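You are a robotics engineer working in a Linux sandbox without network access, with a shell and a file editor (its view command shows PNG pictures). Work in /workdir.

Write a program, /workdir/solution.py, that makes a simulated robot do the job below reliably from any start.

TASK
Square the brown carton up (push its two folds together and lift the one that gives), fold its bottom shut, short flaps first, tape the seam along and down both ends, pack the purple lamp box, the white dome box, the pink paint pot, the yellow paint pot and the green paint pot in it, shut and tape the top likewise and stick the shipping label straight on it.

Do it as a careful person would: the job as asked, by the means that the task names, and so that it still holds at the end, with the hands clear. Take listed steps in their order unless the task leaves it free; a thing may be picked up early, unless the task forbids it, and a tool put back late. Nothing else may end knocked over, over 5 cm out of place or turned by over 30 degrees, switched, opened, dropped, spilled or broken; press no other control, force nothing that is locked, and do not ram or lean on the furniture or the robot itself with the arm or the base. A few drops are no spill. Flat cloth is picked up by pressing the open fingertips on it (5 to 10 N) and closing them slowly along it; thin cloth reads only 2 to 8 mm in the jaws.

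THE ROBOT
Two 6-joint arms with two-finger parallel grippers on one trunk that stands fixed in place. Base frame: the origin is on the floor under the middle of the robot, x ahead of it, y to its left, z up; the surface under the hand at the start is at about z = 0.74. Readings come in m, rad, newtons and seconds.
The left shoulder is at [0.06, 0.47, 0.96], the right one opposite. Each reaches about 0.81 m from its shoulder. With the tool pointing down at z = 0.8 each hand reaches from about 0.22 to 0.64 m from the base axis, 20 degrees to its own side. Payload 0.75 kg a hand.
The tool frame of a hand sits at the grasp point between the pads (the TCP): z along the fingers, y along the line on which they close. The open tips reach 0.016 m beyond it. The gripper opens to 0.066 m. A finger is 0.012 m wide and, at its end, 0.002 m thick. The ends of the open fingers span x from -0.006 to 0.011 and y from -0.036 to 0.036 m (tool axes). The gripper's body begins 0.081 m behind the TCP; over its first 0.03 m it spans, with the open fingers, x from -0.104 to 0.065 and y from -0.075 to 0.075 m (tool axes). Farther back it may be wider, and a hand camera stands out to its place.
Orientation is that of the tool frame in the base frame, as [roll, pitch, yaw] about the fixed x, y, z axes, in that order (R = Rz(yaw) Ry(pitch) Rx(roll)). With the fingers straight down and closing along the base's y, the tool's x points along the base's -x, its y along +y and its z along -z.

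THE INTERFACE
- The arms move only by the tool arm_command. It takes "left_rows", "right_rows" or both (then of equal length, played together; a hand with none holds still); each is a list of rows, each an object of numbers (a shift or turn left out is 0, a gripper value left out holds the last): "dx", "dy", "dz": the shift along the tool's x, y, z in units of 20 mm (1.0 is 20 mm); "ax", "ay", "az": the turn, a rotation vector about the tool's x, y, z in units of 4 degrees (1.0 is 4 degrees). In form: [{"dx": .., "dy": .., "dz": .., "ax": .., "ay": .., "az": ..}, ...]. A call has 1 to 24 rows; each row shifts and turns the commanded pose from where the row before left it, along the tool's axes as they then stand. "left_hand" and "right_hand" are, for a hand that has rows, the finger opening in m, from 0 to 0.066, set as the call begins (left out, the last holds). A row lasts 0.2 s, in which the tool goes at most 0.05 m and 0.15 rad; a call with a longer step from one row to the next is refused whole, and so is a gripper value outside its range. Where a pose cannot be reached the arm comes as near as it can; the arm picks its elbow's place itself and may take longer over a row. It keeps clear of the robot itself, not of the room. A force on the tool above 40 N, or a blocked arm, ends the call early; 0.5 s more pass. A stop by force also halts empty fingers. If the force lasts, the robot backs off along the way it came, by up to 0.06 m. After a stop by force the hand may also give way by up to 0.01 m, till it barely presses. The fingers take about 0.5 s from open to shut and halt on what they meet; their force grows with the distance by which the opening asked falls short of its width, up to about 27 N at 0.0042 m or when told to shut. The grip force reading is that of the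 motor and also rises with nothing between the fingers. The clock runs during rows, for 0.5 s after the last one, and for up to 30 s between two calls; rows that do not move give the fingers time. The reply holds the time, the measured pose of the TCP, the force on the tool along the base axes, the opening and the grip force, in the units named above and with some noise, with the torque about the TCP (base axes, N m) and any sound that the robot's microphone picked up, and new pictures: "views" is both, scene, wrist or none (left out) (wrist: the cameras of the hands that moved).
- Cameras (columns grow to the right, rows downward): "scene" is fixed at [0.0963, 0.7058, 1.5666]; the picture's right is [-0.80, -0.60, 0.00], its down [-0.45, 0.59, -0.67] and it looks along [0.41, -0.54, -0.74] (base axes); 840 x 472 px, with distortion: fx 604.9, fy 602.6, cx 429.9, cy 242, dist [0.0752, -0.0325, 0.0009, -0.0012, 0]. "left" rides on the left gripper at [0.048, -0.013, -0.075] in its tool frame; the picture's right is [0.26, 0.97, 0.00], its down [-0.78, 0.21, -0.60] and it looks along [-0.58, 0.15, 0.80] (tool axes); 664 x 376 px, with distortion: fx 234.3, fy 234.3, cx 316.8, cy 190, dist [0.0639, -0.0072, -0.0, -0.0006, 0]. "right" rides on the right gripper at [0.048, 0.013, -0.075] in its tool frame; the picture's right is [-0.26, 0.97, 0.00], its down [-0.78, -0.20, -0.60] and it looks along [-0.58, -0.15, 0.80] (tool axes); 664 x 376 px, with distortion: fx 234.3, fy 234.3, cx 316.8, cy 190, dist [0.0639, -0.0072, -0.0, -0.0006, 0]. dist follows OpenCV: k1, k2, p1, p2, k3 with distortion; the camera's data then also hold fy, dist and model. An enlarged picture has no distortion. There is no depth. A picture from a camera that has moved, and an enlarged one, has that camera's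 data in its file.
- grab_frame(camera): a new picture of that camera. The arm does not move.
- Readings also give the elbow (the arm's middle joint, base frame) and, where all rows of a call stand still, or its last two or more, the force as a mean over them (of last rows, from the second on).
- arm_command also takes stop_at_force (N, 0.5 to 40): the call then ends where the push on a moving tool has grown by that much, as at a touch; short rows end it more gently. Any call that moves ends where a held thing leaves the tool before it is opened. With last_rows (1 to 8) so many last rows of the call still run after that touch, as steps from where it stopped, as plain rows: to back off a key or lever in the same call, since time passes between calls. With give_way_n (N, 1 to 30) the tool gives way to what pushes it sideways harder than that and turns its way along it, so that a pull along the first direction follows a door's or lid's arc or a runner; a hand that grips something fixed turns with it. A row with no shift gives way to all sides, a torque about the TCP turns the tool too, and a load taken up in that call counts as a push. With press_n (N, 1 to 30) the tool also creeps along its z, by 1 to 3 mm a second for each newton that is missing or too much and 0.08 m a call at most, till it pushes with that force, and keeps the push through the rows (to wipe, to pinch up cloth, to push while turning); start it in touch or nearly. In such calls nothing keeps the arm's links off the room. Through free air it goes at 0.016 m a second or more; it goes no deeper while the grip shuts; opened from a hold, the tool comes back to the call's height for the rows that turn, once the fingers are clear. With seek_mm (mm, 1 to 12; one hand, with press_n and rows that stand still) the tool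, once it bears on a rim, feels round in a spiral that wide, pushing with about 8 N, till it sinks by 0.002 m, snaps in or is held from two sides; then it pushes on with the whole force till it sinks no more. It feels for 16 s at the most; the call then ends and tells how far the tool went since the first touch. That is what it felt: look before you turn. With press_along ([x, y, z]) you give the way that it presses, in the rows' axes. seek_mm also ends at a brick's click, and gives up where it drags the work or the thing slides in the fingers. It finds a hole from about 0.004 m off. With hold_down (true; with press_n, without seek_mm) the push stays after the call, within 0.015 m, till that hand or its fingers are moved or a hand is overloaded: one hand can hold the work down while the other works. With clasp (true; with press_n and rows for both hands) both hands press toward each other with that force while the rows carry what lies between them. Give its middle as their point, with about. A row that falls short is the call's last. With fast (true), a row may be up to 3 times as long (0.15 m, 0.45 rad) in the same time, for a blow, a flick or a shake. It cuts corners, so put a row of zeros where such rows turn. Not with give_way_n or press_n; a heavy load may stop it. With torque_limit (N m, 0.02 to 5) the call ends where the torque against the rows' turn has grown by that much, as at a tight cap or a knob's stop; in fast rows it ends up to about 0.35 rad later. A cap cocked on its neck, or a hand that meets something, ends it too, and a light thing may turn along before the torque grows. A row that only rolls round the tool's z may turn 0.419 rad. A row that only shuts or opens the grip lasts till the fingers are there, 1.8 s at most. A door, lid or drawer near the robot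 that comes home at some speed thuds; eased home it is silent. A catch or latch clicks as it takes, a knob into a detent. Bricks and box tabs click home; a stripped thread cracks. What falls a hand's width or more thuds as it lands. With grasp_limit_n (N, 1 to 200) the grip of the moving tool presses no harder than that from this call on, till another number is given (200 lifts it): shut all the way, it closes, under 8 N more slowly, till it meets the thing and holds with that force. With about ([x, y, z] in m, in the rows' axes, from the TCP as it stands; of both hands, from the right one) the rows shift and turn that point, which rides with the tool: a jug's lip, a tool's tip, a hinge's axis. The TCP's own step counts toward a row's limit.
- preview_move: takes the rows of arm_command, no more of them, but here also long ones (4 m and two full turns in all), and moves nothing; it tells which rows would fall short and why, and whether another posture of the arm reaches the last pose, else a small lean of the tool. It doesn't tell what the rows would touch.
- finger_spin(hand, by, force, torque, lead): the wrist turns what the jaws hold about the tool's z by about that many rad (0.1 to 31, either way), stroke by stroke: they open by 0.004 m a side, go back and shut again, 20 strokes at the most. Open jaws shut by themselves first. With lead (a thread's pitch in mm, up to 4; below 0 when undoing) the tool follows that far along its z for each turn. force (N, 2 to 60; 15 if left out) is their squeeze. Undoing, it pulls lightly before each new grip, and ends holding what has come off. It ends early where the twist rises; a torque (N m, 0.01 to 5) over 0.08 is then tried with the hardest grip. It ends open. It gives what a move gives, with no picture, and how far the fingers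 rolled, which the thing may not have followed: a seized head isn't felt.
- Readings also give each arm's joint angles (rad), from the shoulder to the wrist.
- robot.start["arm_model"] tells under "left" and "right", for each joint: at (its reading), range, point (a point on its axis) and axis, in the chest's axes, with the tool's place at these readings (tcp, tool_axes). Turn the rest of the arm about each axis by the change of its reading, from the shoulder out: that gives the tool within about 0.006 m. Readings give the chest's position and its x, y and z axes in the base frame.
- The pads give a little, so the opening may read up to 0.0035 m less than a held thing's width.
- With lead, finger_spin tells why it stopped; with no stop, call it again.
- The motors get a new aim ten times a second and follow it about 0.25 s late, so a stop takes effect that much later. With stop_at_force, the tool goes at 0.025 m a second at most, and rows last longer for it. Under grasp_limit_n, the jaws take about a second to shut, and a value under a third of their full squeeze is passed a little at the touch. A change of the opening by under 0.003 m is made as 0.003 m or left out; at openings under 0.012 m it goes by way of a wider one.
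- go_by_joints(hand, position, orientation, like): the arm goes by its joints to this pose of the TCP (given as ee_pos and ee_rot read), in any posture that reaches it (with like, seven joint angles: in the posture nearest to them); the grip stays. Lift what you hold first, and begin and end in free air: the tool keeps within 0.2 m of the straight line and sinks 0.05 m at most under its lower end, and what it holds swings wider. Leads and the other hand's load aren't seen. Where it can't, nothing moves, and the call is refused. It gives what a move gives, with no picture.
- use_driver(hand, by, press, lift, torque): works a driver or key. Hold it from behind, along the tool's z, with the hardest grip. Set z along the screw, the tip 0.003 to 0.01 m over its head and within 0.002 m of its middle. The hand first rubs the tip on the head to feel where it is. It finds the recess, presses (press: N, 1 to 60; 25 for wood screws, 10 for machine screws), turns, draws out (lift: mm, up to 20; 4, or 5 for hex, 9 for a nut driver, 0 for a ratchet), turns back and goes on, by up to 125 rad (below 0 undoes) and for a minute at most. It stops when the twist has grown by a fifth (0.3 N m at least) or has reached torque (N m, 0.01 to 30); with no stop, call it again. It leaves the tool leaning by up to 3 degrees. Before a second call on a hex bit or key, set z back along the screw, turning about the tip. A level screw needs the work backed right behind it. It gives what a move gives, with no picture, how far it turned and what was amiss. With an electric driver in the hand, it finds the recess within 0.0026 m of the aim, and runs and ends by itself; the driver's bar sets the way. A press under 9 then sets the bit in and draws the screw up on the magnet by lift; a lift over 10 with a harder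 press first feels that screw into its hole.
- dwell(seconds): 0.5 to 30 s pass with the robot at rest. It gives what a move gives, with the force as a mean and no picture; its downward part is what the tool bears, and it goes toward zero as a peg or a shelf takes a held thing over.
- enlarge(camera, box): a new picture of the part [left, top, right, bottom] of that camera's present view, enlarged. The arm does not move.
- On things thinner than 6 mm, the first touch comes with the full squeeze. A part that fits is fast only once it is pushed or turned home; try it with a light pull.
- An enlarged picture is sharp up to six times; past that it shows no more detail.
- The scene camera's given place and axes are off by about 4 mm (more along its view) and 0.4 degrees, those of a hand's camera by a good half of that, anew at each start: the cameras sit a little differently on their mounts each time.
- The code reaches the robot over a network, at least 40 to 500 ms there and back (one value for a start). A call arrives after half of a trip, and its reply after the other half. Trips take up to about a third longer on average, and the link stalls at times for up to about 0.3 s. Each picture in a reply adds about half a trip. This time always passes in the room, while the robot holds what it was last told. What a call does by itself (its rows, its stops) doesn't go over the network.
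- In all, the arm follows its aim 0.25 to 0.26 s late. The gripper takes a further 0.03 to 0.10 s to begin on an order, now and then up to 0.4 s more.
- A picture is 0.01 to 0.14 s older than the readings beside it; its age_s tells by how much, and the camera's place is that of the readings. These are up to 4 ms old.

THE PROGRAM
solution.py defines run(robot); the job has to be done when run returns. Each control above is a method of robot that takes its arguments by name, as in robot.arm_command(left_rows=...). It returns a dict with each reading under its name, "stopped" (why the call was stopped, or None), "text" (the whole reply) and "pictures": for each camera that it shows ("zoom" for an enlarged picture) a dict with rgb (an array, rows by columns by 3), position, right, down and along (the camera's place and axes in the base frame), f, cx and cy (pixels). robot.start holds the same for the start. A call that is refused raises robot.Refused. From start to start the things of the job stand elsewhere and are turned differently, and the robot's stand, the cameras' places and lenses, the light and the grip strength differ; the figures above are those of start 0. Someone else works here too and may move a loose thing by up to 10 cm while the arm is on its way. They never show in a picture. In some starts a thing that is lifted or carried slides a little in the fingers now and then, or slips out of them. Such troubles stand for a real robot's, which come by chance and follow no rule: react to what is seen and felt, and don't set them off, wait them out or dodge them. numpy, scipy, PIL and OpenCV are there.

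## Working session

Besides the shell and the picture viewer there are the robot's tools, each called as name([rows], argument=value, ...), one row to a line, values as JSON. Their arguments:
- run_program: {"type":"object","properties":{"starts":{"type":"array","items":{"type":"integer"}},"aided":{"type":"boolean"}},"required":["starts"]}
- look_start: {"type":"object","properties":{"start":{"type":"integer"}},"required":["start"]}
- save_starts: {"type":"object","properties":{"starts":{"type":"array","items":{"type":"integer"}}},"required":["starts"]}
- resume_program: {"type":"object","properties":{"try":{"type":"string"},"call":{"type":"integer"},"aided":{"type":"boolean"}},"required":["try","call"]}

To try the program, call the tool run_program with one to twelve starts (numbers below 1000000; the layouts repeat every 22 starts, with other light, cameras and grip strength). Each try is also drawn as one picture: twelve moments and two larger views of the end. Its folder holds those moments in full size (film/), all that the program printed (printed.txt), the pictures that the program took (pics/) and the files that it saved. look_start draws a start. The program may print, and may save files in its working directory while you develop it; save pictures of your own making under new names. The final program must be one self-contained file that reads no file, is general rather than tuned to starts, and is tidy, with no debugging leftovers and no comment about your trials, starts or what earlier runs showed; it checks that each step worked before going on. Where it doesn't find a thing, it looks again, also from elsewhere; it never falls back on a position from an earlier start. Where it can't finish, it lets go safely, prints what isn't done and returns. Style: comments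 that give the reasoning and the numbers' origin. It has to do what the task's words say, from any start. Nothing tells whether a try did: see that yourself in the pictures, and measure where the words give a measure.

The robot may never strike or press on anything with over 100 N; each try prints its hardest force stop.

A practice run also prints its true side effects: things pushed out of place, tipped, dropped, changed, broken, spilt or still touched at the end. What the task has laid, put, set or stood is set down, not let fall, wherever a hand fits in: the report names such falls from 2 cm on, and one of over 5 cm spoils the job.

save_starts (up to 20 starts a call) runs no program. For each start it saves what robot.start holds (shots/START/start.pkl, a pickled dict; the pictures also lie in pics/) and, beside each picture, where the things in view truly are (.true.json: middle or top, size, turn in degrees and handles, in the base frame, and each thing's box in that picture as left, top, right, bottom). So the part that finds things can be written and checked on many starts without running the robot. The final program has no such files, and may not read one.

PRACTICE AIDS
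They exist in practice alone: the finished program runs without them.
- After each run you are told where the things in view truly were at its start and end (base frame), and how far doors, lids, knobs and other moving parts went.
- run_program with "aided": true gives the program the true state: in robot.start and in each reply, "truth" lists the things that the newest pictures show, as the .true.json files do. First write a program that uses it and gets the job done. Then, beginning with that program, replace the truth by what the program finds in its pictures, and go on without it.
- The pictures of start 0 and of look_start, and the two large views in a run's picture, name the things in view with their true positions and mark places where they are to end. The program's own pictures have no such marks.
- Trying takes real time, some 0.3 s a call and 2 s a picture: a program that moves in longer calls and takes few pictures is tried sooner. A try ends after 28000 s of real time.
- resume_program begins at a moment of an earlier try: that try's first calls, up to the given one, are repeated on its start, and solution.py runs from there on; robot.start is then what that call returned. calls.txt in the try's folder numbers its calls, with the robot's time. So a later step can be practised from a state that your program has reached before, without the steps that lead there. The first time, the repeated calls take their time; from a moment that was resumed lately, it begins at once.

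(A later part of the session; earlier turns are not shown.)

```bash
cd /workdir && cat src/h_carry.py src/i_square.py
```

```text
# ------------------------------------------------------- moving the goods

WORK_SPACE = [block((200, 640), (-220, 250), (740, 800))]


class Carrying(Cell):

    def plan_carry(self, name, goals, price, aside, leans):
        """The best hand and grip to move a thing to one of these poses: cost, hand, grip and both tracks."""
        width, height = np.array(SIZES[name][1:]) / 1000
        spins = Pose(R=turn(Z, np.arange(0, 360, SYMMETRY[name])))
        which, spin = grid(np.arange(len(goals.p)), np.arange(len(spins.p)))
        picks, places, found = self.things[name] * spins, goals[which] * spins[spin], []
        for hand in HANDS:
            arm, others = self.arms[hand], self.obstacles(hand, [name], other_arm=False)
            empty = self.gaps(hand, others, OPEN, tips=1)
            fingers, body = (self.gaps(hand, others, width + 0.008, tips=tips) for tips in (0, len(FINGER)))
            for lean in leans:
                grip = tip_at(Z * (height / 2 - 0.015), turn(Y, lean) @ DOWN)
                take, put = picks * grip, places * grip
                try:
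                    _, pick, one = best_track(arm, stack([take.shifted(Z * 0.06), take]), lambda q, k: crowding(empty(q), 0.002, 0.015))
                    _, place, two = best_track(arm, stack([put.shifted(aside + Z * up) for up in (self.headroom(goals), 0.04, 0)] + [put]),
                                               lambda q, k: crowding(fingers(q), -0.005, 0.004) / 3 + crowding(body(q), 0.003, 0.018),
                                               np.resize(price, len(goals.p))[which], near=pick[1])
                    found.append((one + two + (lean / 30) ** 2, hand, grip, pick, place))
                    log("  carry", name, hand, lean, round(one, 2), round(two, 2))
                except Trouble:
                    pass
        if not found:
            raise Trouble(f"neither hand can move the {name}")
        return min(found, key=lambda f: f[0])

    def headroom(self, goals):
        return 0.14 if self.carton.opened > 45 else 0.06

    def carry(self, name, goals, price=0.0, aside=np.zeros(3), leans=range(-40, 41, 10)):
        """Move a thing to the best of these poses; it comes down `aside` of it, and slides into it."""
        cost, hand, grip, pick, place = self.plan_carry(name, goals, price, aside, leans)
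        arm, width = self.arms[hand], SIZES[name][1] / 1000
        self.park(HANDS[hand == "left"])
        self.go(hand, pick[0], OPEN)
        take = self.see_thing(name, hand) * forward(hand, pick[1])
        if take.gap(forward(hand, pick[1]))[0] > 0.008:
            raise Trouble(f"the {name} was moved")
        self.move(**{hand: take}, speed=0.08)
        self.settle(hand)
        self.grip(hand, 0.0)
        self.note("gripped " + name)
        self.things.pop(name)
        arm.load, arm.weight = placed(grip.inv(), PARTS[name]), (0.6, TIP)
        self.move(**{hand: take.shifted(Z * 0.06)}, speed=0.1)
        self.go(hand, place[0])
        goal = forward(hand, place[-1])
        self.move(**{hand: goal.shifted(aside + Z * 0.045)}, speed=0.1)
        self.settle(hand)
        self.move(**{hand: [goal.shifted(aside + Z * 0.007), goal.shifted(Z * 0.004), goal]}, speed=0.04)
        self.note("placed")
        arm.load, arm.weight = [], (0.0, TIP)
        self.grip(hand, width + 0.008)
        self.move(**{hand: [goal.shifted(Z * 0.05), forward(hand, place[0])]}, speed=0.1)
        self.things[name] = goal * grip.inv()

    def clear(self, space):
        """Set aside those of the goods that stand in this space."""
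        space = Shape.of([slab for slab in space if slab.corners()[:, 2].min() < TABLE + 0.06])

        def room(name, poses, others):
            parts = Shape.of(PARTS[name])
            return Shape(poses[:, None](parts.p), poses.R[:, None] @ parts.R, parts.half).gaps(others, 0.06)
        for name in sorted(ITEMS, key=lambda name: -abs(self.things[name].p[1])):
            here = self.things[name]
            if room(name, here[None], space)[0] > 0.012:
                continue
            x, y, yaw = grid(np.arange(self.edge + 0.03, 0.62, 0.015), np.arange(0.2, 0.56, 0.015) * np.sign(here.p[1]),
                             np.arange(0, SYMMETRY[name], 30))
            spots = Pose(np.c_[x, y, 0 * x + here.p[2]], turn(Z, yaw))
            half = np.abs(spots.R[:, 0]) @ SIZES[name] / 2000
            price = (crowding(room(name, spots, space), 0.015, 0.03) + 4 * np.linalg.norm(spots.p - here.p, axis=1)
                     + crowding(room(name, spots, Shape.of(self.obstacles("left", (name, "carton"), other_arm=False)[1:])), 0.015, 0.055) / 3
                     + np.where(x - half > self.edge, 0, np.inf))
            best = np.argsort(price)[:6]
            log("clear", name, here.p, spots.p[best[0]], price[best[0]])
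            self.carry(name, spots[best], price[best], leans=(-20, 0, 20))

    def pack(self, name):
        x, y, z, yaws = SLOTS[name]
        deck, yaws = self.carton.deck, np.array(yaws)
        goals = deck * Pose((x, y, z + 2 * BOARD - 2 * DECK + SIZES[name][2] / 2000), turn(Z, yaws))
        self.carry(name, goals, ((yaws - yaws.mean()) / 10) ** 2, deck.R @ vec(np.sign(x) * 0.01, -0.08 * y * (abs(y) > 0.04) + 0.004 * (0 < abs(y) < 0.04), 0))


# ----------------------------------------------------------------- squaring
# The flat carton stands open by only 2 degrees, which leaves a push on its folds a lever of
# 3.5 mm, and that only if each fingertip bears with an edge, level with the crease, and the finger
# leans away above it. The left fold's crease is 4 mm over the table, the right one's 10 mm.

TOE, HEEL = vec(-0.0023, 0, 0.016), vec(0.0092, 0, 0.016)     # the corners of the shut fingertips
PAD = vec(0.0035, -OPEN / 2, 0.016)                           # the edge of one open finger's pad
OVERBENT = 135                    # the creases' stop; they keep all but about 42 degrees of a bend that is held


def on_folds(frame, angle, share):
    """The carton's frame and both tools' poses once it stands open by this angle.

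    The left fold makes `share` of the way by which the two folds come together."""
    a = np.radians(angle)
    frame = frame * Pose(np.multiply.outer(share, X) * -WIDE * (np.cos(np.radians(FLAT)) - max(np.cos(a), 0)))
    # With its heel on the table the left tip's toe meets the crease; it leans further to keep off the rising wall.
    left = np.radians(np.interp(angle, (FLAT, 21, 65, 90), (24, 27, 38, 48)))
    R = axes_zx((-np.sin(left), -np.cos(left), 0), X)
    toe = vec(LONG / 2 + BOARD * np.sin(a), (HEEL - TOE)[0] * np.sin(left) - BOARD, 0)
    right = np.radians(np.interp(angle, (FLAT, 60, 88, 100), (20, 44, 44, 35)))
    S = axes_zy((np.sin(right), -np.cos(right), 0), X)
    crease = vec(-LONG / 2 - WIDE * np.cos(a), WIDE * np.sin(a), 0)
    return frame, frame * Pose(toe - R @ TOE, R), frame * Pose(crease - S @ PAD, S)


class Squaring(Carrying):

    def plan_squaring(self, may_slide=True):
        """The carton's frame on its way to a place with room, the left fold's share, and each arm's track."""
        carton, fixed = self.carton, self.obstacles("left", ("carton", *ITEMS), other_arm=False)[1:]
        shifts, turns = (np.arange(-8, 9) * 0.015, np.arange(-4, 5) * 7.0) if may_slide else ([0.0], [0.0])
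        dx, dy, yaw, share = grid(shifts, shifts, turns, [0.1, 0.4, 0.7, 1.0])
        ways = stack([carton.pose.turned(Z, yaw * t, carton.middle.p).shifted(np.c_[dx, dy, 0 * dx] * t) for t in np.linspace(0, 1, 5)])
        tube = on_folds(ways[:, -1], 90, share)[0]
        middle = tube(Y * WIDE / 2)
        # Standing it up is easiest from about 0.48 m straight ahead.
        price = (((middle[:, 0] - 0.48) / 0.05) ** 2 + (middle[:, 1] / 0.07) ** 2 + (tube.R[:, 0, 0] / 0.4) ** 2
                 + 5 * np.hypot(dx, dy) + np.abs(yaw) / 50 + np.any([dx, dy, yaw], 0))
        price[middle[:, 0] < self.edge + 0.1] = np.inf
        angles = (carton.opened, 35, 65, 90, OVERBENT)
        stages = [on_folds(ways[:, -1], angle, share) for angle in angles]

        def carton_gaps(poses, angle):
            local = Shape.of(Carton(Pose(), angle).slabs())
            return Shape(poses[:, None](local.p), poses.R[:, None] @ local.R, local.half).gaps(Shape.of(fixed), 0.02)
        # It may lie against a neighbour at first, but must not come any nearer to one.
        sliding = [carton_gaps(ways[:, step], carton.opened) for step in range(5)]
        price += crowding(np.min(sliding, 0), min(sliding[0][0], 0.01) - 0.002, min(sliding[0][0], 0.015))
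        price += crowding(np.min([carton_gaps(stage[0], angle) for stage, angle in zip(stages[2:], angles[2:])], 0), 0.002, 0.015)
        tracks = {}
        for k, (hand, opening, count) in enumerate((("left", 0, 4), ("right", OPEN, 5)), 1):
            ready = stages[0][k].shifted(-SENSE[hand] * 0.012 * stages[0][0].R[..., 0])
            gaps = self.gaps(hand, fixed, opening)
            tracks[hand], price = all_tracks(self.arms[hand], stack([ready.shifted(Z * 0.06), ready] + [stage[k] for stage in stages[1:count]]),
                                             lambda q, step: crowding(gaps(q), 0.005, 0.02), price)
        best = np.argmin(price)
        if not np.isfinite(price[best]):
            raise Trouble("there is no room to square the carton")
        log("squaring", dx[best], dy[best], yaw[best], share[best], price[best])
        return ways[best], share[best], {hand: track[best] for hand, track in tracks.items()}

    def plan_slide(self, way):
        """Tracks with which both hands, pressed on the flat carton over its lowest wall, lead it along a way."""
        tracks, room = {}, self.obstacles("left", ("carton", *ITEMS), other_arm=False)
        for hand, spot in (("left", (0.07, 0.0057, 0)), ("right", (-0.09, 0.0099, 0))):
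            R = leanings(40, 10, 30)
            R = R[SENSE[hand] * R[:, :, 2] @ way.R[0, :, 0] > 0.15]
            steps = [way[k] * way[0].inv() * touching(way[0](spot), -Z, R) for k in range(len(way.p))]
            steps = [steps[0].shifted(Z * 0.05)] + steps + [steps[-1].shifted(Z * 0.05)]
            gaps = [self.gaps(hand, room + (self.sweep("left", tracks["left"][k], 0) if tracks else []), 0, tips=4) for k in range(len(steps))]
            tracks[hand] = best_track(self.arms[hand], stack(steps), lambda q, k: crowding(gaps[k](q)), 3 * (1 + R[:, 2, 2]))[1]
        return tracks

    def slide_flat(self, way):
        tracks = self.plan_slide(way)
        for hand in HANDS:
            self.go(hand, tracks[hand][0], 0.0)
        if self.see_carton(hands=HANDS):
            raise Trouble("the carton was moved")
        # The fingertips grip card far better than card grips the table.
        pressed = [[self.arms[hand].pressing(q, -7 * Z) for q in tracks[hand][1:-1]] for hand in HANDS]
        self.move(*([tracks[hand][1], track[0]] for hand, track in zip(HANDS, pressed)), speed=0.05, hold=1)
        self.move(*(track[1:] for track in pressed), speed=0.05, spin=12, hold=1)
        self.move(*(self.at(hand).shifted(Z * 0.05) for hand in HANDS), speed=0.08)
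        self.carton = Carton(way[-1], self.carton.opened)
        self.see_carton(hands=HANDS)

    def bear(self, stops, hands=HANDS, **options):
        """Lead the fingertips through stops: the carton's angle, the squeeze between its folds
        (below zero: how many mm they stand off), and the right tip's push down along its wall."""
        ways = {hand: [] for hand in hands}
        for angle, squeeze, down in stops:
            frame, left, right = on_folds(self.carton.pose, angle, self.share)
            line = unit(left(TOE) - right(PAD))
            wall = frame.R @ turn(Z, -angle) @ X
            if len(hands) == 1:
                line = frame.R @ turn(Z, 90 - angle) @ X
            push, off = max(squeeze, 0) * line, min(squeeze, 0) * line / 1000
            for hand, pose, force, point in (("left", left.shifted(-off * [1, 1, 0]), -push * [1, 1, 0] - 2 * Z, TOE),
                                             ("right", right.shifted(off), push + down * wall, PAD)):
                if hand in hands:
                    arm = self.arms[hand]
                    ways[hand].append(arm.pressing(arm.solve(pose.shifted(Z * self.level[hand]), (ways[hand] or [arm.q])[-1]), force, point))
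        self.move(**ways, **{"speed": 0.05, "spin": 20, "hold": 1, **options})
        return np.linalg.norm(self.at("left")(TOE) - self.at("right")(PAD))

    def meet_folds(self, tracks, above):
        """Bring the fingertips to the folds, the right one `above` its crease."""
        ready = {hand: forward(hand, track[1]) for hand, track in tracks.items()}
        # A touch of the table tells each arm's error in height.
        lowest = {"left": HEEL, "right": PAD}
        touch = [ready[hand].shifted(Z * (TABLE - ready[hand](lowest[hand])[2])) for hand in HANDS]
        self.move(*([pose.shifted(Z * 0.006), pose.shifted(-Z * 0.005)] for pose in touch), speed=0.04, hold=1)
        self.level = {hand: self.at(hand)(lowest[hand])[2] + 0.0002 - TABLE for hand in HANDS}
        wanted = ready["right"](PAD)[2] + self.level["right"] + above
        log("level", self.level)
        self.level["right"] += above
        for _ in range(4):
            self.move(right=ready["right"].shifted(Z * (self.level["right"] - 0.004)), speed=0.05)
            self.bear([(self.carton.opened, -10, 0), (self.carton.opened, 4, 0)], speed=0.025)
            error = self.at("right")(PAD)[2] - wanted
            log("height", round(error * 1000, 2), self.at("left")(TOE)[2] - self.level["left"])
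            if abs(error) < 0.0005:
                break
            self.level["right"] -= error
            self.bear([(self.carton.opened, -10, 0)])

    def open_up(self, share, tracks):
        """Push the folds together and lift the right one till the carton stands square."""
        self.share, start = share, self.carton.opened
        for hand, opening in zip(HANDS, (0.0, OPEN)):
            self.go(hand, tracks[hand][0], opening)
        if self.see_carton(hands=HANDS):
            raise Trouble("the carton was moved")
        for above, force in ((0, 24), (0.001, 27), (-0.001, 27), (0.002, 28), (-0.002, 28), (0, 30)):
            self.meet_folds(tracks, above)
            flat = self.bear([(start, 15, 0)])
            self.bear([(start, force, 0), (8, force, 0)], speed=0.025, hold=2)
            self.note("lifted")
            # If it gave, its folds have come 6.6 mm nearer at 21 degrees; if not, it has only tilted.
            nearer = flat - self.bear([(14, force - 4, 0), (21, 15, 0)], speed=0.04)
            log("nearer", nearer)
            self.note("21")
            if nearer > 0.0035:
                break
            self.bear([(14, 12, 0), (start, 10, 0), (start, -12, 0)])
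        else:
            raise Trouble("the carton does not open")
        self.bear([(a, np.interp(a, (21, 65), (14, 7)), np.interp(a, (65, 90), (0, 12))) for a in np.linspace(28, 90, 10)])
        self.note("90")
        # Pressed down along its wall, the carton stays put with the right hand alone.
        self.bear([(90, 3, 15)], ["right"])
        self.move(left=self.at("left") * Pose(-Z * 0.07), speed=0.08)
        self.carton, flat = Carton(on_folds(self.carton.pose, 90, share)[0], 90.0), self.carton
        self.park("left")
        self.carton, square = flat, self.carton
        self.bear([(a, 3.5, np.interp(a, (90, 100, 120), (15, 11, 5))) for a in np.linspace(95, OVERBENT + 1, 9)], ["right"])
        self.note("135")
        self.call("dwell", seconds=18)
        # The tip leaves the fold while that still presses on it, or it would drag it too far back.
        self.bear([(128, 0, 4), (118, 0, 2), (108, 0, 0)], ["right"])
        self.move(right=self.at("right").shifted(Z * 0.04 - 0.03 * square.pose.R[:, 0]), speed=0.05)
        self.carton = square
        self.park("right")
        self.see_carton()
        self.note("square")

    def square(self):
        way, share, tracks = self.plan_squaring()
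        sliding = max(way[0].gap(way[-1])) > 1e-6
        sweep = [slab for k in range(len(way.p)) for slab in Carton(way[k]).slabs()]
        sweep += Carton(on_folds(way[-1], OVERBENT, share)[0], OVERBENT).slabs() + WORK_SPACE
        for hand, opening in zip(HANDS, (0, OPEN)):
            sweep += self.sweep(hand, np.r_[tracks[hand], self.plan_slide(way)[hand]] if sliding else tracks[hand], opening)
        self.clear(sweep)
        self.save("cleared")
        if sliding:
            self.slide_flat(way)
            way, share, tracks = self.plan_squaring(may_slide=False)
        self.save("flat")
        self.open_up(share, tracks)
```

```bash
cd /workdir && cat src/p_job.py
```

```text
class Job(Squaring):

    @staticmethod
    def turning_way(carton, goal, haste, count=13):
        """Poses of the carton's middle as it is turned over its long axis and swung to the goal."""
        a, b = carton.middle, goal.middle
        swing = np.degrees(np.arctan2(np.cross(a.R[:, 0], b.R[:, 0])[2], a.R[:, 0] @ b.R[:, 0]))
        pitch = np.degrees(rotvec(a.R.T @ turn(Z, -swing) @ b.R)[0])
        corners = a.inv()(np.concatenate([slab.corners() for slab in carton.slabs()]))
        # An open tube shears shut if its long axis dips by a few degrees; the other way it stays square.
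        raised = 8 if carton.flaps["front", -1] < 45 else 0
        way = []
        for t in np.linspace(0, 1, count):
            R = turn(Z, swing * t ** haste) @ a.R @ turn(X, pitch * t)
            R = turn(np.cross(R[:, 0], Z), raised * np.sin(np.pi * t)) @ R
            p = a.p + (b.p - a.p) * t
            way.append(Pose((p[0], p[1], TABLE + 0.02 - (corners @ R[2]).min()), R))
        return [a] + way + [b]

    def plan_turn(self, hand, carton, flap, grips, price, goal, opening, pushed=()):
        """The cost and a hand's track, by the best of these grips on a flap, to turn the carton to the goal."""
        back, held = Pose(-Z * 0.048), carton.middle.inv() * carton.flap(*flap)[0] * grips
        room = self.obstacles(hand, ["carton"], other_arm=False)
        on_way = self.gaps(hand, room, opening)
        before, after = (self.gaps(hand, room + [s for s in c.slabs() if s.name not in (flap, *pushed)], opening)
                         for c in (carton, goal))
        found = [(np.inf, None)]
        for haste in (1, 0.5, 2):
            way = self.turning_way(carton, goal, haste)
            sweep = Shape.of(*[placed(pose * carton.middle.inv(), carton.slabs()) for pose in way])
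            gap = sweep.gaps(Shape.of(room[1:])).min()
            steps = [way[0] * held * back] + [pose * held for pose in way] + [goal.middle * held * back]
            gaps = [before] * 2 + [on_way] * (len(steps) - 4) + [after] * 2
            try:
                i, track, cost = best_track(self.arms[hand], stack(steps), lambda q, k: crowding(gaps[k](q)), price + crowding(gap))
                found.append((cost, track))
                log("  turn", hand, flap, round(cost, 2), haste, grips[i].p, grips[i].R[:, 2])
            except Trouble:
                pass
        return min(found, key=lambda f: f[0])

    def turn_carton(self, hand, track, goal):
        """Carry the pinched carton along a track and set it down."""
        arm, poses = self.arms[hand], [forward(hand, q) for q in track]
        self.note("pinched")
        arm.weight = (1.5, poses[1].inv()(self.carton.middle.p))
        self.move(**{hand: poses[2:-2]}, speed=0.1, spin=25)
        self.note("turned")
        arm.weight = (0.0, TIP)
        self.move(**{hand: poses[-2].shifted(-0.001 * Z)}, speed=0.04)
        self.note("down")
        self.carton = goal

    def plan_stand(self, carton, end):
        """The best way to pinch the lying carton's upper flap and stand it at the station, that end up."""
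        wall = max(("front", "back"), key=lambda name: carton.wall(name)[0].p[2])
        goal = upright_carton(*STATIONS[end], end)
        along, slant, roll = grid([-0.03, -0.015, 0, 0.015, 0.03], np.arange(-60, 61, 10), [0, 180])
        grips = tip_at(np.outer(along, X) + Z * (FLAP - 0.028), turn(Y, slant) @ DOWN @ turn(Z, roll))
        price = 20 * np.abs(along) + (slant / 60) ** 2
        return min([(*self.plan_turn(hand, carton, (wall, end), grips, price, goal, 0.04), hand, goal) for hand in HANDS],
                   key=lambda f: f[0])

    def stand_up(self, end):
        cost, track, hand, goal = self.plan_stand(self.carton, end)
        self.go(hand, track[0], 0.04)
        self.move(**{hand: forward(hand, track[1])}, speed=0.08)
        self.grip(hand, 0.0)
        self.turn_carton(hand, track, goal)
        self.grip(hand, 0.04)
        self.move(**{hand: forward(hand, track[-1])}, speed=0.1)

    def flap_track(self, hand, wall, opposite, angles, radius):
        """Joint angles with which the shut fingers push a flap through these angles."""
        end, sense, stages = self.carton.end_up, np.sign(angles[-1] - angles[0]), []
        inward = self.carton.wall(wall)[0].R[:, 1]
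        other_half = Slab(Pose(self.carton.deck.p + inward * 0.2 + Z * 0.1, axes_zy(Z, inward)), (0.15, 0.2, 0.25))
        room, to_other = self.obstacles(hand, ["carton"], other_arm=False), self.gaps(hand, [other_half], 0)
        entry = [(angles[0], 0.03, 0.015)] if sense > 0 else [(angles[0], 0.018, 0.05), (angles[0], 0.018, 0)]
        for angle, off, up in entry + [(angle, 0, 0) for angle in angles]:
            carton = self.carton.folded({(wall, end): angle, (opposite, end): angle})
            frame, _ = carton.flap(wall, end)
            # Where the tips cannot get at the flap's face, the fingers' flank may push its edge.
            flank = angle < -10 if sense > 0 else angle > -40
            push, R = sense * frame.R[:, 1], carton.deck.R @ leanings()
            R = R[R[..., 2] @ push > (-0.3 if flank else 0.35)]
            own = [slab for slab in carton.slabs() if slab.name in ((wall, end), (wall, 0))]
            to_own = self.gaps(hand, own, 0, tips=2)
            to_rest = self.gaps(hand, room + [slab for slab in carton.slabs() if slab.name not in ((wall, end), (wall, 0))], 0)
            least = (0.004 if up else -0.002) if off else -0.016 if flank else -0.0025
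            stages.append((touching(frame((0, -sense * (BOARD / 2 + off), radius + up)), push, R), 0.5 * (1 - R[..., 2] @ push),
                           lambda q, a=to_own, b=to_rest, least=least:
                           crowding(a(q), least, max(least, -0.003) + 0.006) / 4 + crowding(b(q), 0.003)
                           + crowding(to_other(q), 0.008, 0.016)))
        track, cost = best_chain(self.arms[hand], stages)
        log("flap", hand, wall, round(cost, 2), [np.round(self.carton.deck.R.T @ forward(hand, q).R[:, 2], 1).tolist() for q in track])
        return track

    def push_flaps(self, walls, angles, radius, rest, seconds):
        """Fold two facing flaps together, so that their pushes cancel, and let their creases set."""
        tracks = {"left": self.flap_track("left", *walls, angles, radius),
                  "right": self.flap_track("right", *walls[::-1], angles, radius)}
        for hand in HANDS:
            self.go(hand, tracks[hand][0], 0.0)
        poses = {hand: [forward(hand, q) for q in track] for hand, track in tracks.items()}
        self.move(poses["left"][1:], poses["right"][1:], speed=0.06, spin=25)
        self.note("pushed")
        self.call("dwell", seconds=seconds)
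        # The hands go back the same way until the flaps have left them, and then up.
        sense = np.sign(angles[-1] - angles[0])
        back = [i - len(angles) for i, angle in enumerate(angles) if sense * (angle - rest) > -30][::-1][1:]
        self.move(*([poses[hand][i] for i in back] + [poses[hand][back[-1]].shifted(Z * 0.04)] for hand in HANDS), speed=0.06, spin=25)
        self.carton = self.carton.folded({(wall, self.carton.end_up): rest for wall in walls})

    def facing(self, walls):
        """Two facing walls, that on the left hand's side first."""
        return sorted(walls, key=lambda name: -self.carton.wall(name)[0].p[1])

    def splay(self):
        self.push_flaps(self.facing(("front", "back")), (0, -20, -40, -60, -78), 0.062, -46, 15)

    def fold_flaps(self):
        self.push_flaps(self.facing(("left", "right")), (-5, 20, 45, 70, 90, 110, 125, 140, 152), 0.05, 90, 15)
        self.note("short")
        self.see_carton()
        for hand in HANDS:
            self.park(hand)
        splayed = min(self.carton.flaps[wall, self.carton.end_up] for wall in ("front", "back"))
        self.push_flaps(self.facing(("front", "back")), (*np.arange(splayed - 5, -14, 15), -5, 20, 45, 70, 97), 0.06, 53, 15)
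        self.note("long")
        self.see_carton()

    def press_on(self, hand, face, places, opening, force, clear_of, height, carton):
        """Press a hand on the best of these places of a level face; if open, it straddles the face's x axis."""
        arm = self.arms[hand]
        lean, roll = grid(np.arange(-50, 51, 10), [0, 180])
        R = face.R @ (turn(Y, lean) @ DOWN @ turn(Z, roll) if opening else leanings(40, 10, 30))
        place, which = grid(np.arange(len(places)), np.arange(len(R)))
        poses = touching(face(np.array(places)[place]), -Z, R[which], opening)
        to_carton = self.gaps(hand, carton.slabs(), opening, tips=3)
        to_rest = self.gaps(hand, self.obstacles(hand, ["carton"], other_arm=False) + clear_of, opening)
        i, (above, on), cost = best_track(arm, stack([poses.shifted(Z * height), poses]),
                                          lambda q, k: crowding(to_rest(q)) + crowding(to_carton(q), 0, 0.004),
                                          4 * (1 + poses.R[:, 2, 2]) + 0.2 * place)
        log("hold", cost, places[place[i]], face.R.T @ poses.R[i][:, 2], on)
        self.go(hand, above, opening)
        self.move(**{hand: forward(hand, on)}, speed=0.05)
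        self.move(**{hand: arm.pressing(on, -Z * force)}, speed=0.03, hold=1)
        self.carton = carton

    def hold_down(self, hand, places, opening, force, clear_of, height):
        """Hold the upper flaps shut."""
        shut = self.carton.folded({(wall, self.carton.end_up): 90 for wall in WALLS})
        self.press_on(hand, self.carton.deck, places, opening, force, clear_of, height, shut)

    def let_go(self, hand):
        """Lift a hand straight off what it presses on."""
        self.move(**{hand: self.at(hand).shifted(Z * 0.03)}, speed=0.05)

    def gun_on_deck(self, x, z, pitch):
        """The gun's pose with its roller's axis at x, z of the deck and its nose `pitch` degrees up."""
        R = turn(Y, pitch) @ np.c_[-X, Z, Y]
        return self.carton.deck * Pose(np.stack(np.broadcast_arrays(x, 0 * x, z), -1) - R @ ROLLER, R)

    def gun_track(self, stops, q):
        """Joint angles that lead the roller from stop to stop, and the push at each."""
        stops, track = np.array(stops, float), []
        fine = np.concatenate([stops[:1]] + [
            np.linspace(a, b, int(np.max(np.abs(b - a)[:3] / (0.012, 0.012, 5))) + 2)[1:] for a, b in zip(stops, stops[1:])])
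        for x, z, pitch in fine[:, :3]:
            q = self.right.solve(self.gun_on_deck(x, z, pitch) * self.gun_held.inv(), q)
            track.append(q)
        return np.array(track), fine[:, 3:] @ self.carton.deck.R.T[[0, 2]]

    def gun_sweep(self, stops, q):
        return self.sweep("right", self.gun_track(stops, q)[0][::-3], 0.022, placed(self.gun_held, GUN))

    def roll(self, stops, speed=0.03):
        """Lead the roller on through stops. Tells where it then is on the deck, and whether tape ran off."""
        track, pushes = self.gun_track([self.stop] + stops, self.right.q)
        self.heard, self.stop = "", stops[-1]
        self.move(right=[self.right.pressing(q, push, self.gun_held(ROLLER)) for q, push in zip(track, pushes)][1:],
                  speed=speed, spin=15, hold=1)
        roll(self, np.round(self.stop, 3))
        return (self.carton.deck.inv() * self.at("right") * self.gun_held)(ROLLER), "rip" in self.heard

    def take_gun(self):
        arm, gun = self.right, self.things["gun"]
        held = GUN_GRIP
        skew = np.arange(-18, 19, 3)
        grips = gun * (Pose(vec(-0.034, -0.017, 0), turn(Z, skew)) * Pose(vec(0.034, 0.017, 0)) * held)
        gaps = self.gaps("right", self.obstacles("right", ["gun"])[1:], 0.05)
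        i, (above, on, _), cost = best_track(arm, stack([grips * Pose(-Z * 0.08), grips, grips.shifted(Z * 0.06)]),
                                             lambda q, k: crowding(gaps(q)), (skew / 12) ** 2, near=arm.q - [0, 0, 0, 0, 0, 2])
        log("gun", skew[i], cost, on)
        self.go("right", above, 0.05)
        self.move(right=grips[i], speed=0.08)
        self.grip("right", 0.0)
        self.things.pop("gun")
        self.gun_home, self.gun_held, self.gun_posture = grips[i] * held.inv(), held.inv(), on
        arm.load, arm.weight = placed(self.gun_held, GUN), (4.3, self.gun_held((0.015, -0.003, -0.002)))
        self.move(right=grips[i].shifted(Z * 0.06), speed=0.05)

    def put_gun_back(self):
        arm, grip = self.right, self.gun_home * self.gun_held.inv()
        on = arm.solve(grip, self.gun_posture)
        self.go("right", arm.solve(grip.shifted(Z * 0.07), on), speed=0.12, spin=25)
        self.move(right=grip.shifted(Z * 0.012), speed=0.06)
        self.settle("right")
        arm.load, arm.weight = [], (0.0, TIP)
        self.move(right=grip, speed=0.03)
        self.grip("right", 0.05)
        self.move(right=grip * Pose(-Z * 0.07), speed=0.08)
        self.things["gun"] = self.gun_home

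    def plan_lay(self):
        """The best way to pinch a long flap of the upturned carton by its side edge and lay the carton on its side."""
        carton, found = self.carton, []
        depth, radius, slant, roll = grid([0.018, 0.024], [0.04, 0.048, 0.056], np.arange(15, 36, 4), [0, 180])
        for hand in HANDS:
            beside = max(("left", "right"), key=lambda name: -SENSE[hand] * carton.wall(name)[0].p[1])
            for wall in ("front", "back"):
                flap, half = carton.folded({(wall, 1): 0}).flap(wall, 1)
                side = np.sign(flap.inv()(carton.wall(beside)[0].p)[0])
                grips = tip_at(np.c_[side * (half - depth), 0 * depth, radius], turn(Y, -side * (90 - slant)) @ turn(Z, roll))
                lying = axes_zy(flap.R[:, 1] * [-1, -1, 0], -Z) @ flap.R.T @ carton.pose.R
                for x, swing in zip(*grid([0.42, 0.47], [-40, -20, 0, 20, 40])):
                    middle = Pose((x, -0.01, TABLE + WIDE / 2 + BOARD), turn(Z, swing) @ lying)
                    goal = Carton(middle * carton.middle.inv() * carton.pose, carton.opened, carton.flaps)
                    cost, track = self.plan_turn(hand, carton, (wall, 1), grips, 3 - 40 * depth - 30 * radius, goal, 0.026, [(beside, 1)])
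                    if track is not None:
                        found.append((cost + self.plan_stand(goal, 1)[0], track, hand, goal))
                        log("lay", hand, wall, x, swing, round(cost, 2), round(found[-1][0], 2))
        return min(found, key=lambda f: f[0])

    def lay_down(self):
        cost, track, hand, goal = self.plan_lay()
        other = HANDS[hand == "left"]
        self.go(hand, track[0], 0.026)
        self.hold_down(other, [(x, 0, 0) for x in (0, -0.03, 0.03)], 0.0, 20, self.sweep(hand, track[:2], 0.026), 0.04)
        self.move(**{hand: forward(hand, track[1])}, speed=0.04)
        self.note("in")
        snap(self, forward(hand, track[1]).p, (0.06, 0.06, 0.06))
        self.grip(hand, 0.0)
        self.let_go(other)
        self.park(other)
        self.turn_carton(hand, track, goal)
        # The short flap wedges the inner finger, which would drag the carton along as it draws out.
        wall = max((goal.wall(name)[0] for name in ("front", "back")), key=lambda frame: frame.p[2])
        face = wall * Pose(-Y * BOARD / 2, turn(X, 90))
        self.press_on(other, face, [(x, 0, 0) for x in (0, -0.04, 0.04)], 0.0, 12, self.sweep(hand, track[-2:], 0.026), 0.04, goal)
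        self.grip(hand, 0.012)
        self.move(**{hand: forward(hand, track[-1])}, speed=0.06)
        self.let_go(other)

    def tape(self):
        """Lay one strip from down the far end, along the seam, to down the near end, and cut it."""
        start, middle = (-0.158, -0.026, -157, 0, 0), (-0.03, 0.012, -90, 0, 0)
        first = [start, (-0.136, -0.007, -157, 0, 0), (-0.124, 0.02, -130, 0, 0), (-0.105, 0.012, -105, 0, 0), middle]
        second = [middle, (0.03, 0.012, -78, 0, 0), (0.11, 0.012, -60, 0, 0), (0.13, 0.005, -45, 0, 0),
                  (0.136, -0.01, -27, 0, 0), (0.136, -0.044, -27, 0, 0), (0.15, -0.044, -60, 0, 0)]
        q = min(postures("right", self.gun_on_deck(np.array(start[0]), *start[1:3]) * GUN_GRIP), key=lambda q: abs(q[3]))
        self.park("right")
        self.hold_down("left", [(x, 0, 0) for x in (0.05, 0.065, 0.08, 0.095)], OPEN, 18, self.gun_sweep(first, q), 0.075)
        self.note("hold")
        self.take_gun()
        self.go("right", self.gun_track([start], q)[0][0], speed=0.12, spin=25)
        self.settle("right")
        self.stop = start
        self.save("pre")
        for k, force in enumerate((5, 7, 9, 11)):
            roller, ran = self.roll([(-0.136, -0.026 + 0.003 * k + dz, -157, force, 0) for dz in (0, 0.004)])
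            if ran:
                break
        x = np.clip(roller[0], -0.142, -0.13)
        self.roll([(x, -0.007, -157, force, 0), (x, 0.008, -145, 5, 0)])
        self.roll([(x + 0.012, 0.021, -128, 0, 0), (x + 0.028, 0.019, -108, 0, 0)])
        z = np.clip(self.roll([(x + 0.034, 0.012, -98, 0, -7)])[0][2], 0.006, 0.018)
        self.roll([(-0.06, z, -90, 0, -7), (-0.03, z, -90, 0, -7)], 0.04)
        self.let_go("left")
        self.hold_down("left", [(x, y, 0) for x in (0.02, 0.05, 0.08) for y in (-0.052, -0.064)], 0.0, 16,
                       self.gun_sweep(second, self.right.q), 0.03)
        self.note("hold2")
        self.save("hop")
        self.roll([(0.03, z, -78, 0, -7), (0.07, z, -72, 0, -7), (0.112, z, -64, 0, -7)], 0.04)
        self.roll([(0.125, z, -52, 0, 0), (0.143, 0.006, -38, 0, 0), (0.144, -0.010, -28, 0, 0)])
        x = np.clip(self.roll([(0.136, -0.010, -27, -6, 0)])[0][0], 0.13, 0.142)
        self.roll([(x, -0.044, -27, -6, 0)])
        for pitch in (36, 44, 52, 58, 64):
            a = np.radians(pitch)
            self.roll([(x + max(0, 0.025 * np.sin(a) - 0.011 * np.cos(a) - 0.012), -0.044, -pitch, -3.5, 0)])
            if "snap" in self.heard:
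                break
        self.roll([(x + 0.035, -0.035, -pitch, 0, 0)])
        self.move(right=self.right.aim.shifted(Z * 0.07), speed=0.08)
        self.let_go("left")
        self.park("left")
        self.put_gun_back()
        self.park("right")

    def plan_label(self):
        """The left hand's grip on the label's free end, and its tracks to take the label and to lay it."""
        label, deck, found = self.things["label"], self.carton.deck, []
        on_feeder = self.gaps("left", self.obstacles("left", ["label"], other_arm=False), 0.03, tips=2)
        on_carton = self.gaps("left", self.obstacles("left", ["label"], other_arm=False), 0.002, tips=3)
        for tilt, skew, roll in zip(*grid([25, 32, 40], [-30, -15, 0, 15, 30], [0, 180])):
            R = turn(Z, skew) @ turn(X, -tilt) @ axes_zy(Y, Z) @ turn(Z, roll)
            grip = tip_at(vec(0, -0.057 + 0.017, 0), R)
            take = (label * grip)[None]
            x, y = grid([0.0, 0.02], [-0.043, 0.043])
            lay = deck * Pose(np.c_[x, y, 0 * x + 0.004], turn(Z, 90)) * grip
            try:
                _, pick, one = best_track(self.left, stack([take.shifted(-0.04 * label.R[:, 1]), take, take.shifted(Z * 0.06)]),
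                                          lambda q, k: crowding(on_feeder(q), 0.001, 0.01))
                i, put, two = best_track(self.left, stack([lay.shifted(Z * 0.1), lay]), lambda q, k: crowding(on_carton(q), 0.0, 0.004), near=pick[0])
                found.append((one + two + (skew / 20) ** 2 + (tilt - 25) / 10, grip, pick, put, lay[i]))
                log("  label", tilt, skew, roll, round(one, 2), round(two, 2), x[i], y[i])
            except Trouble:
                pass
        return min(found, key=lambda f: f[0])[1:]
```

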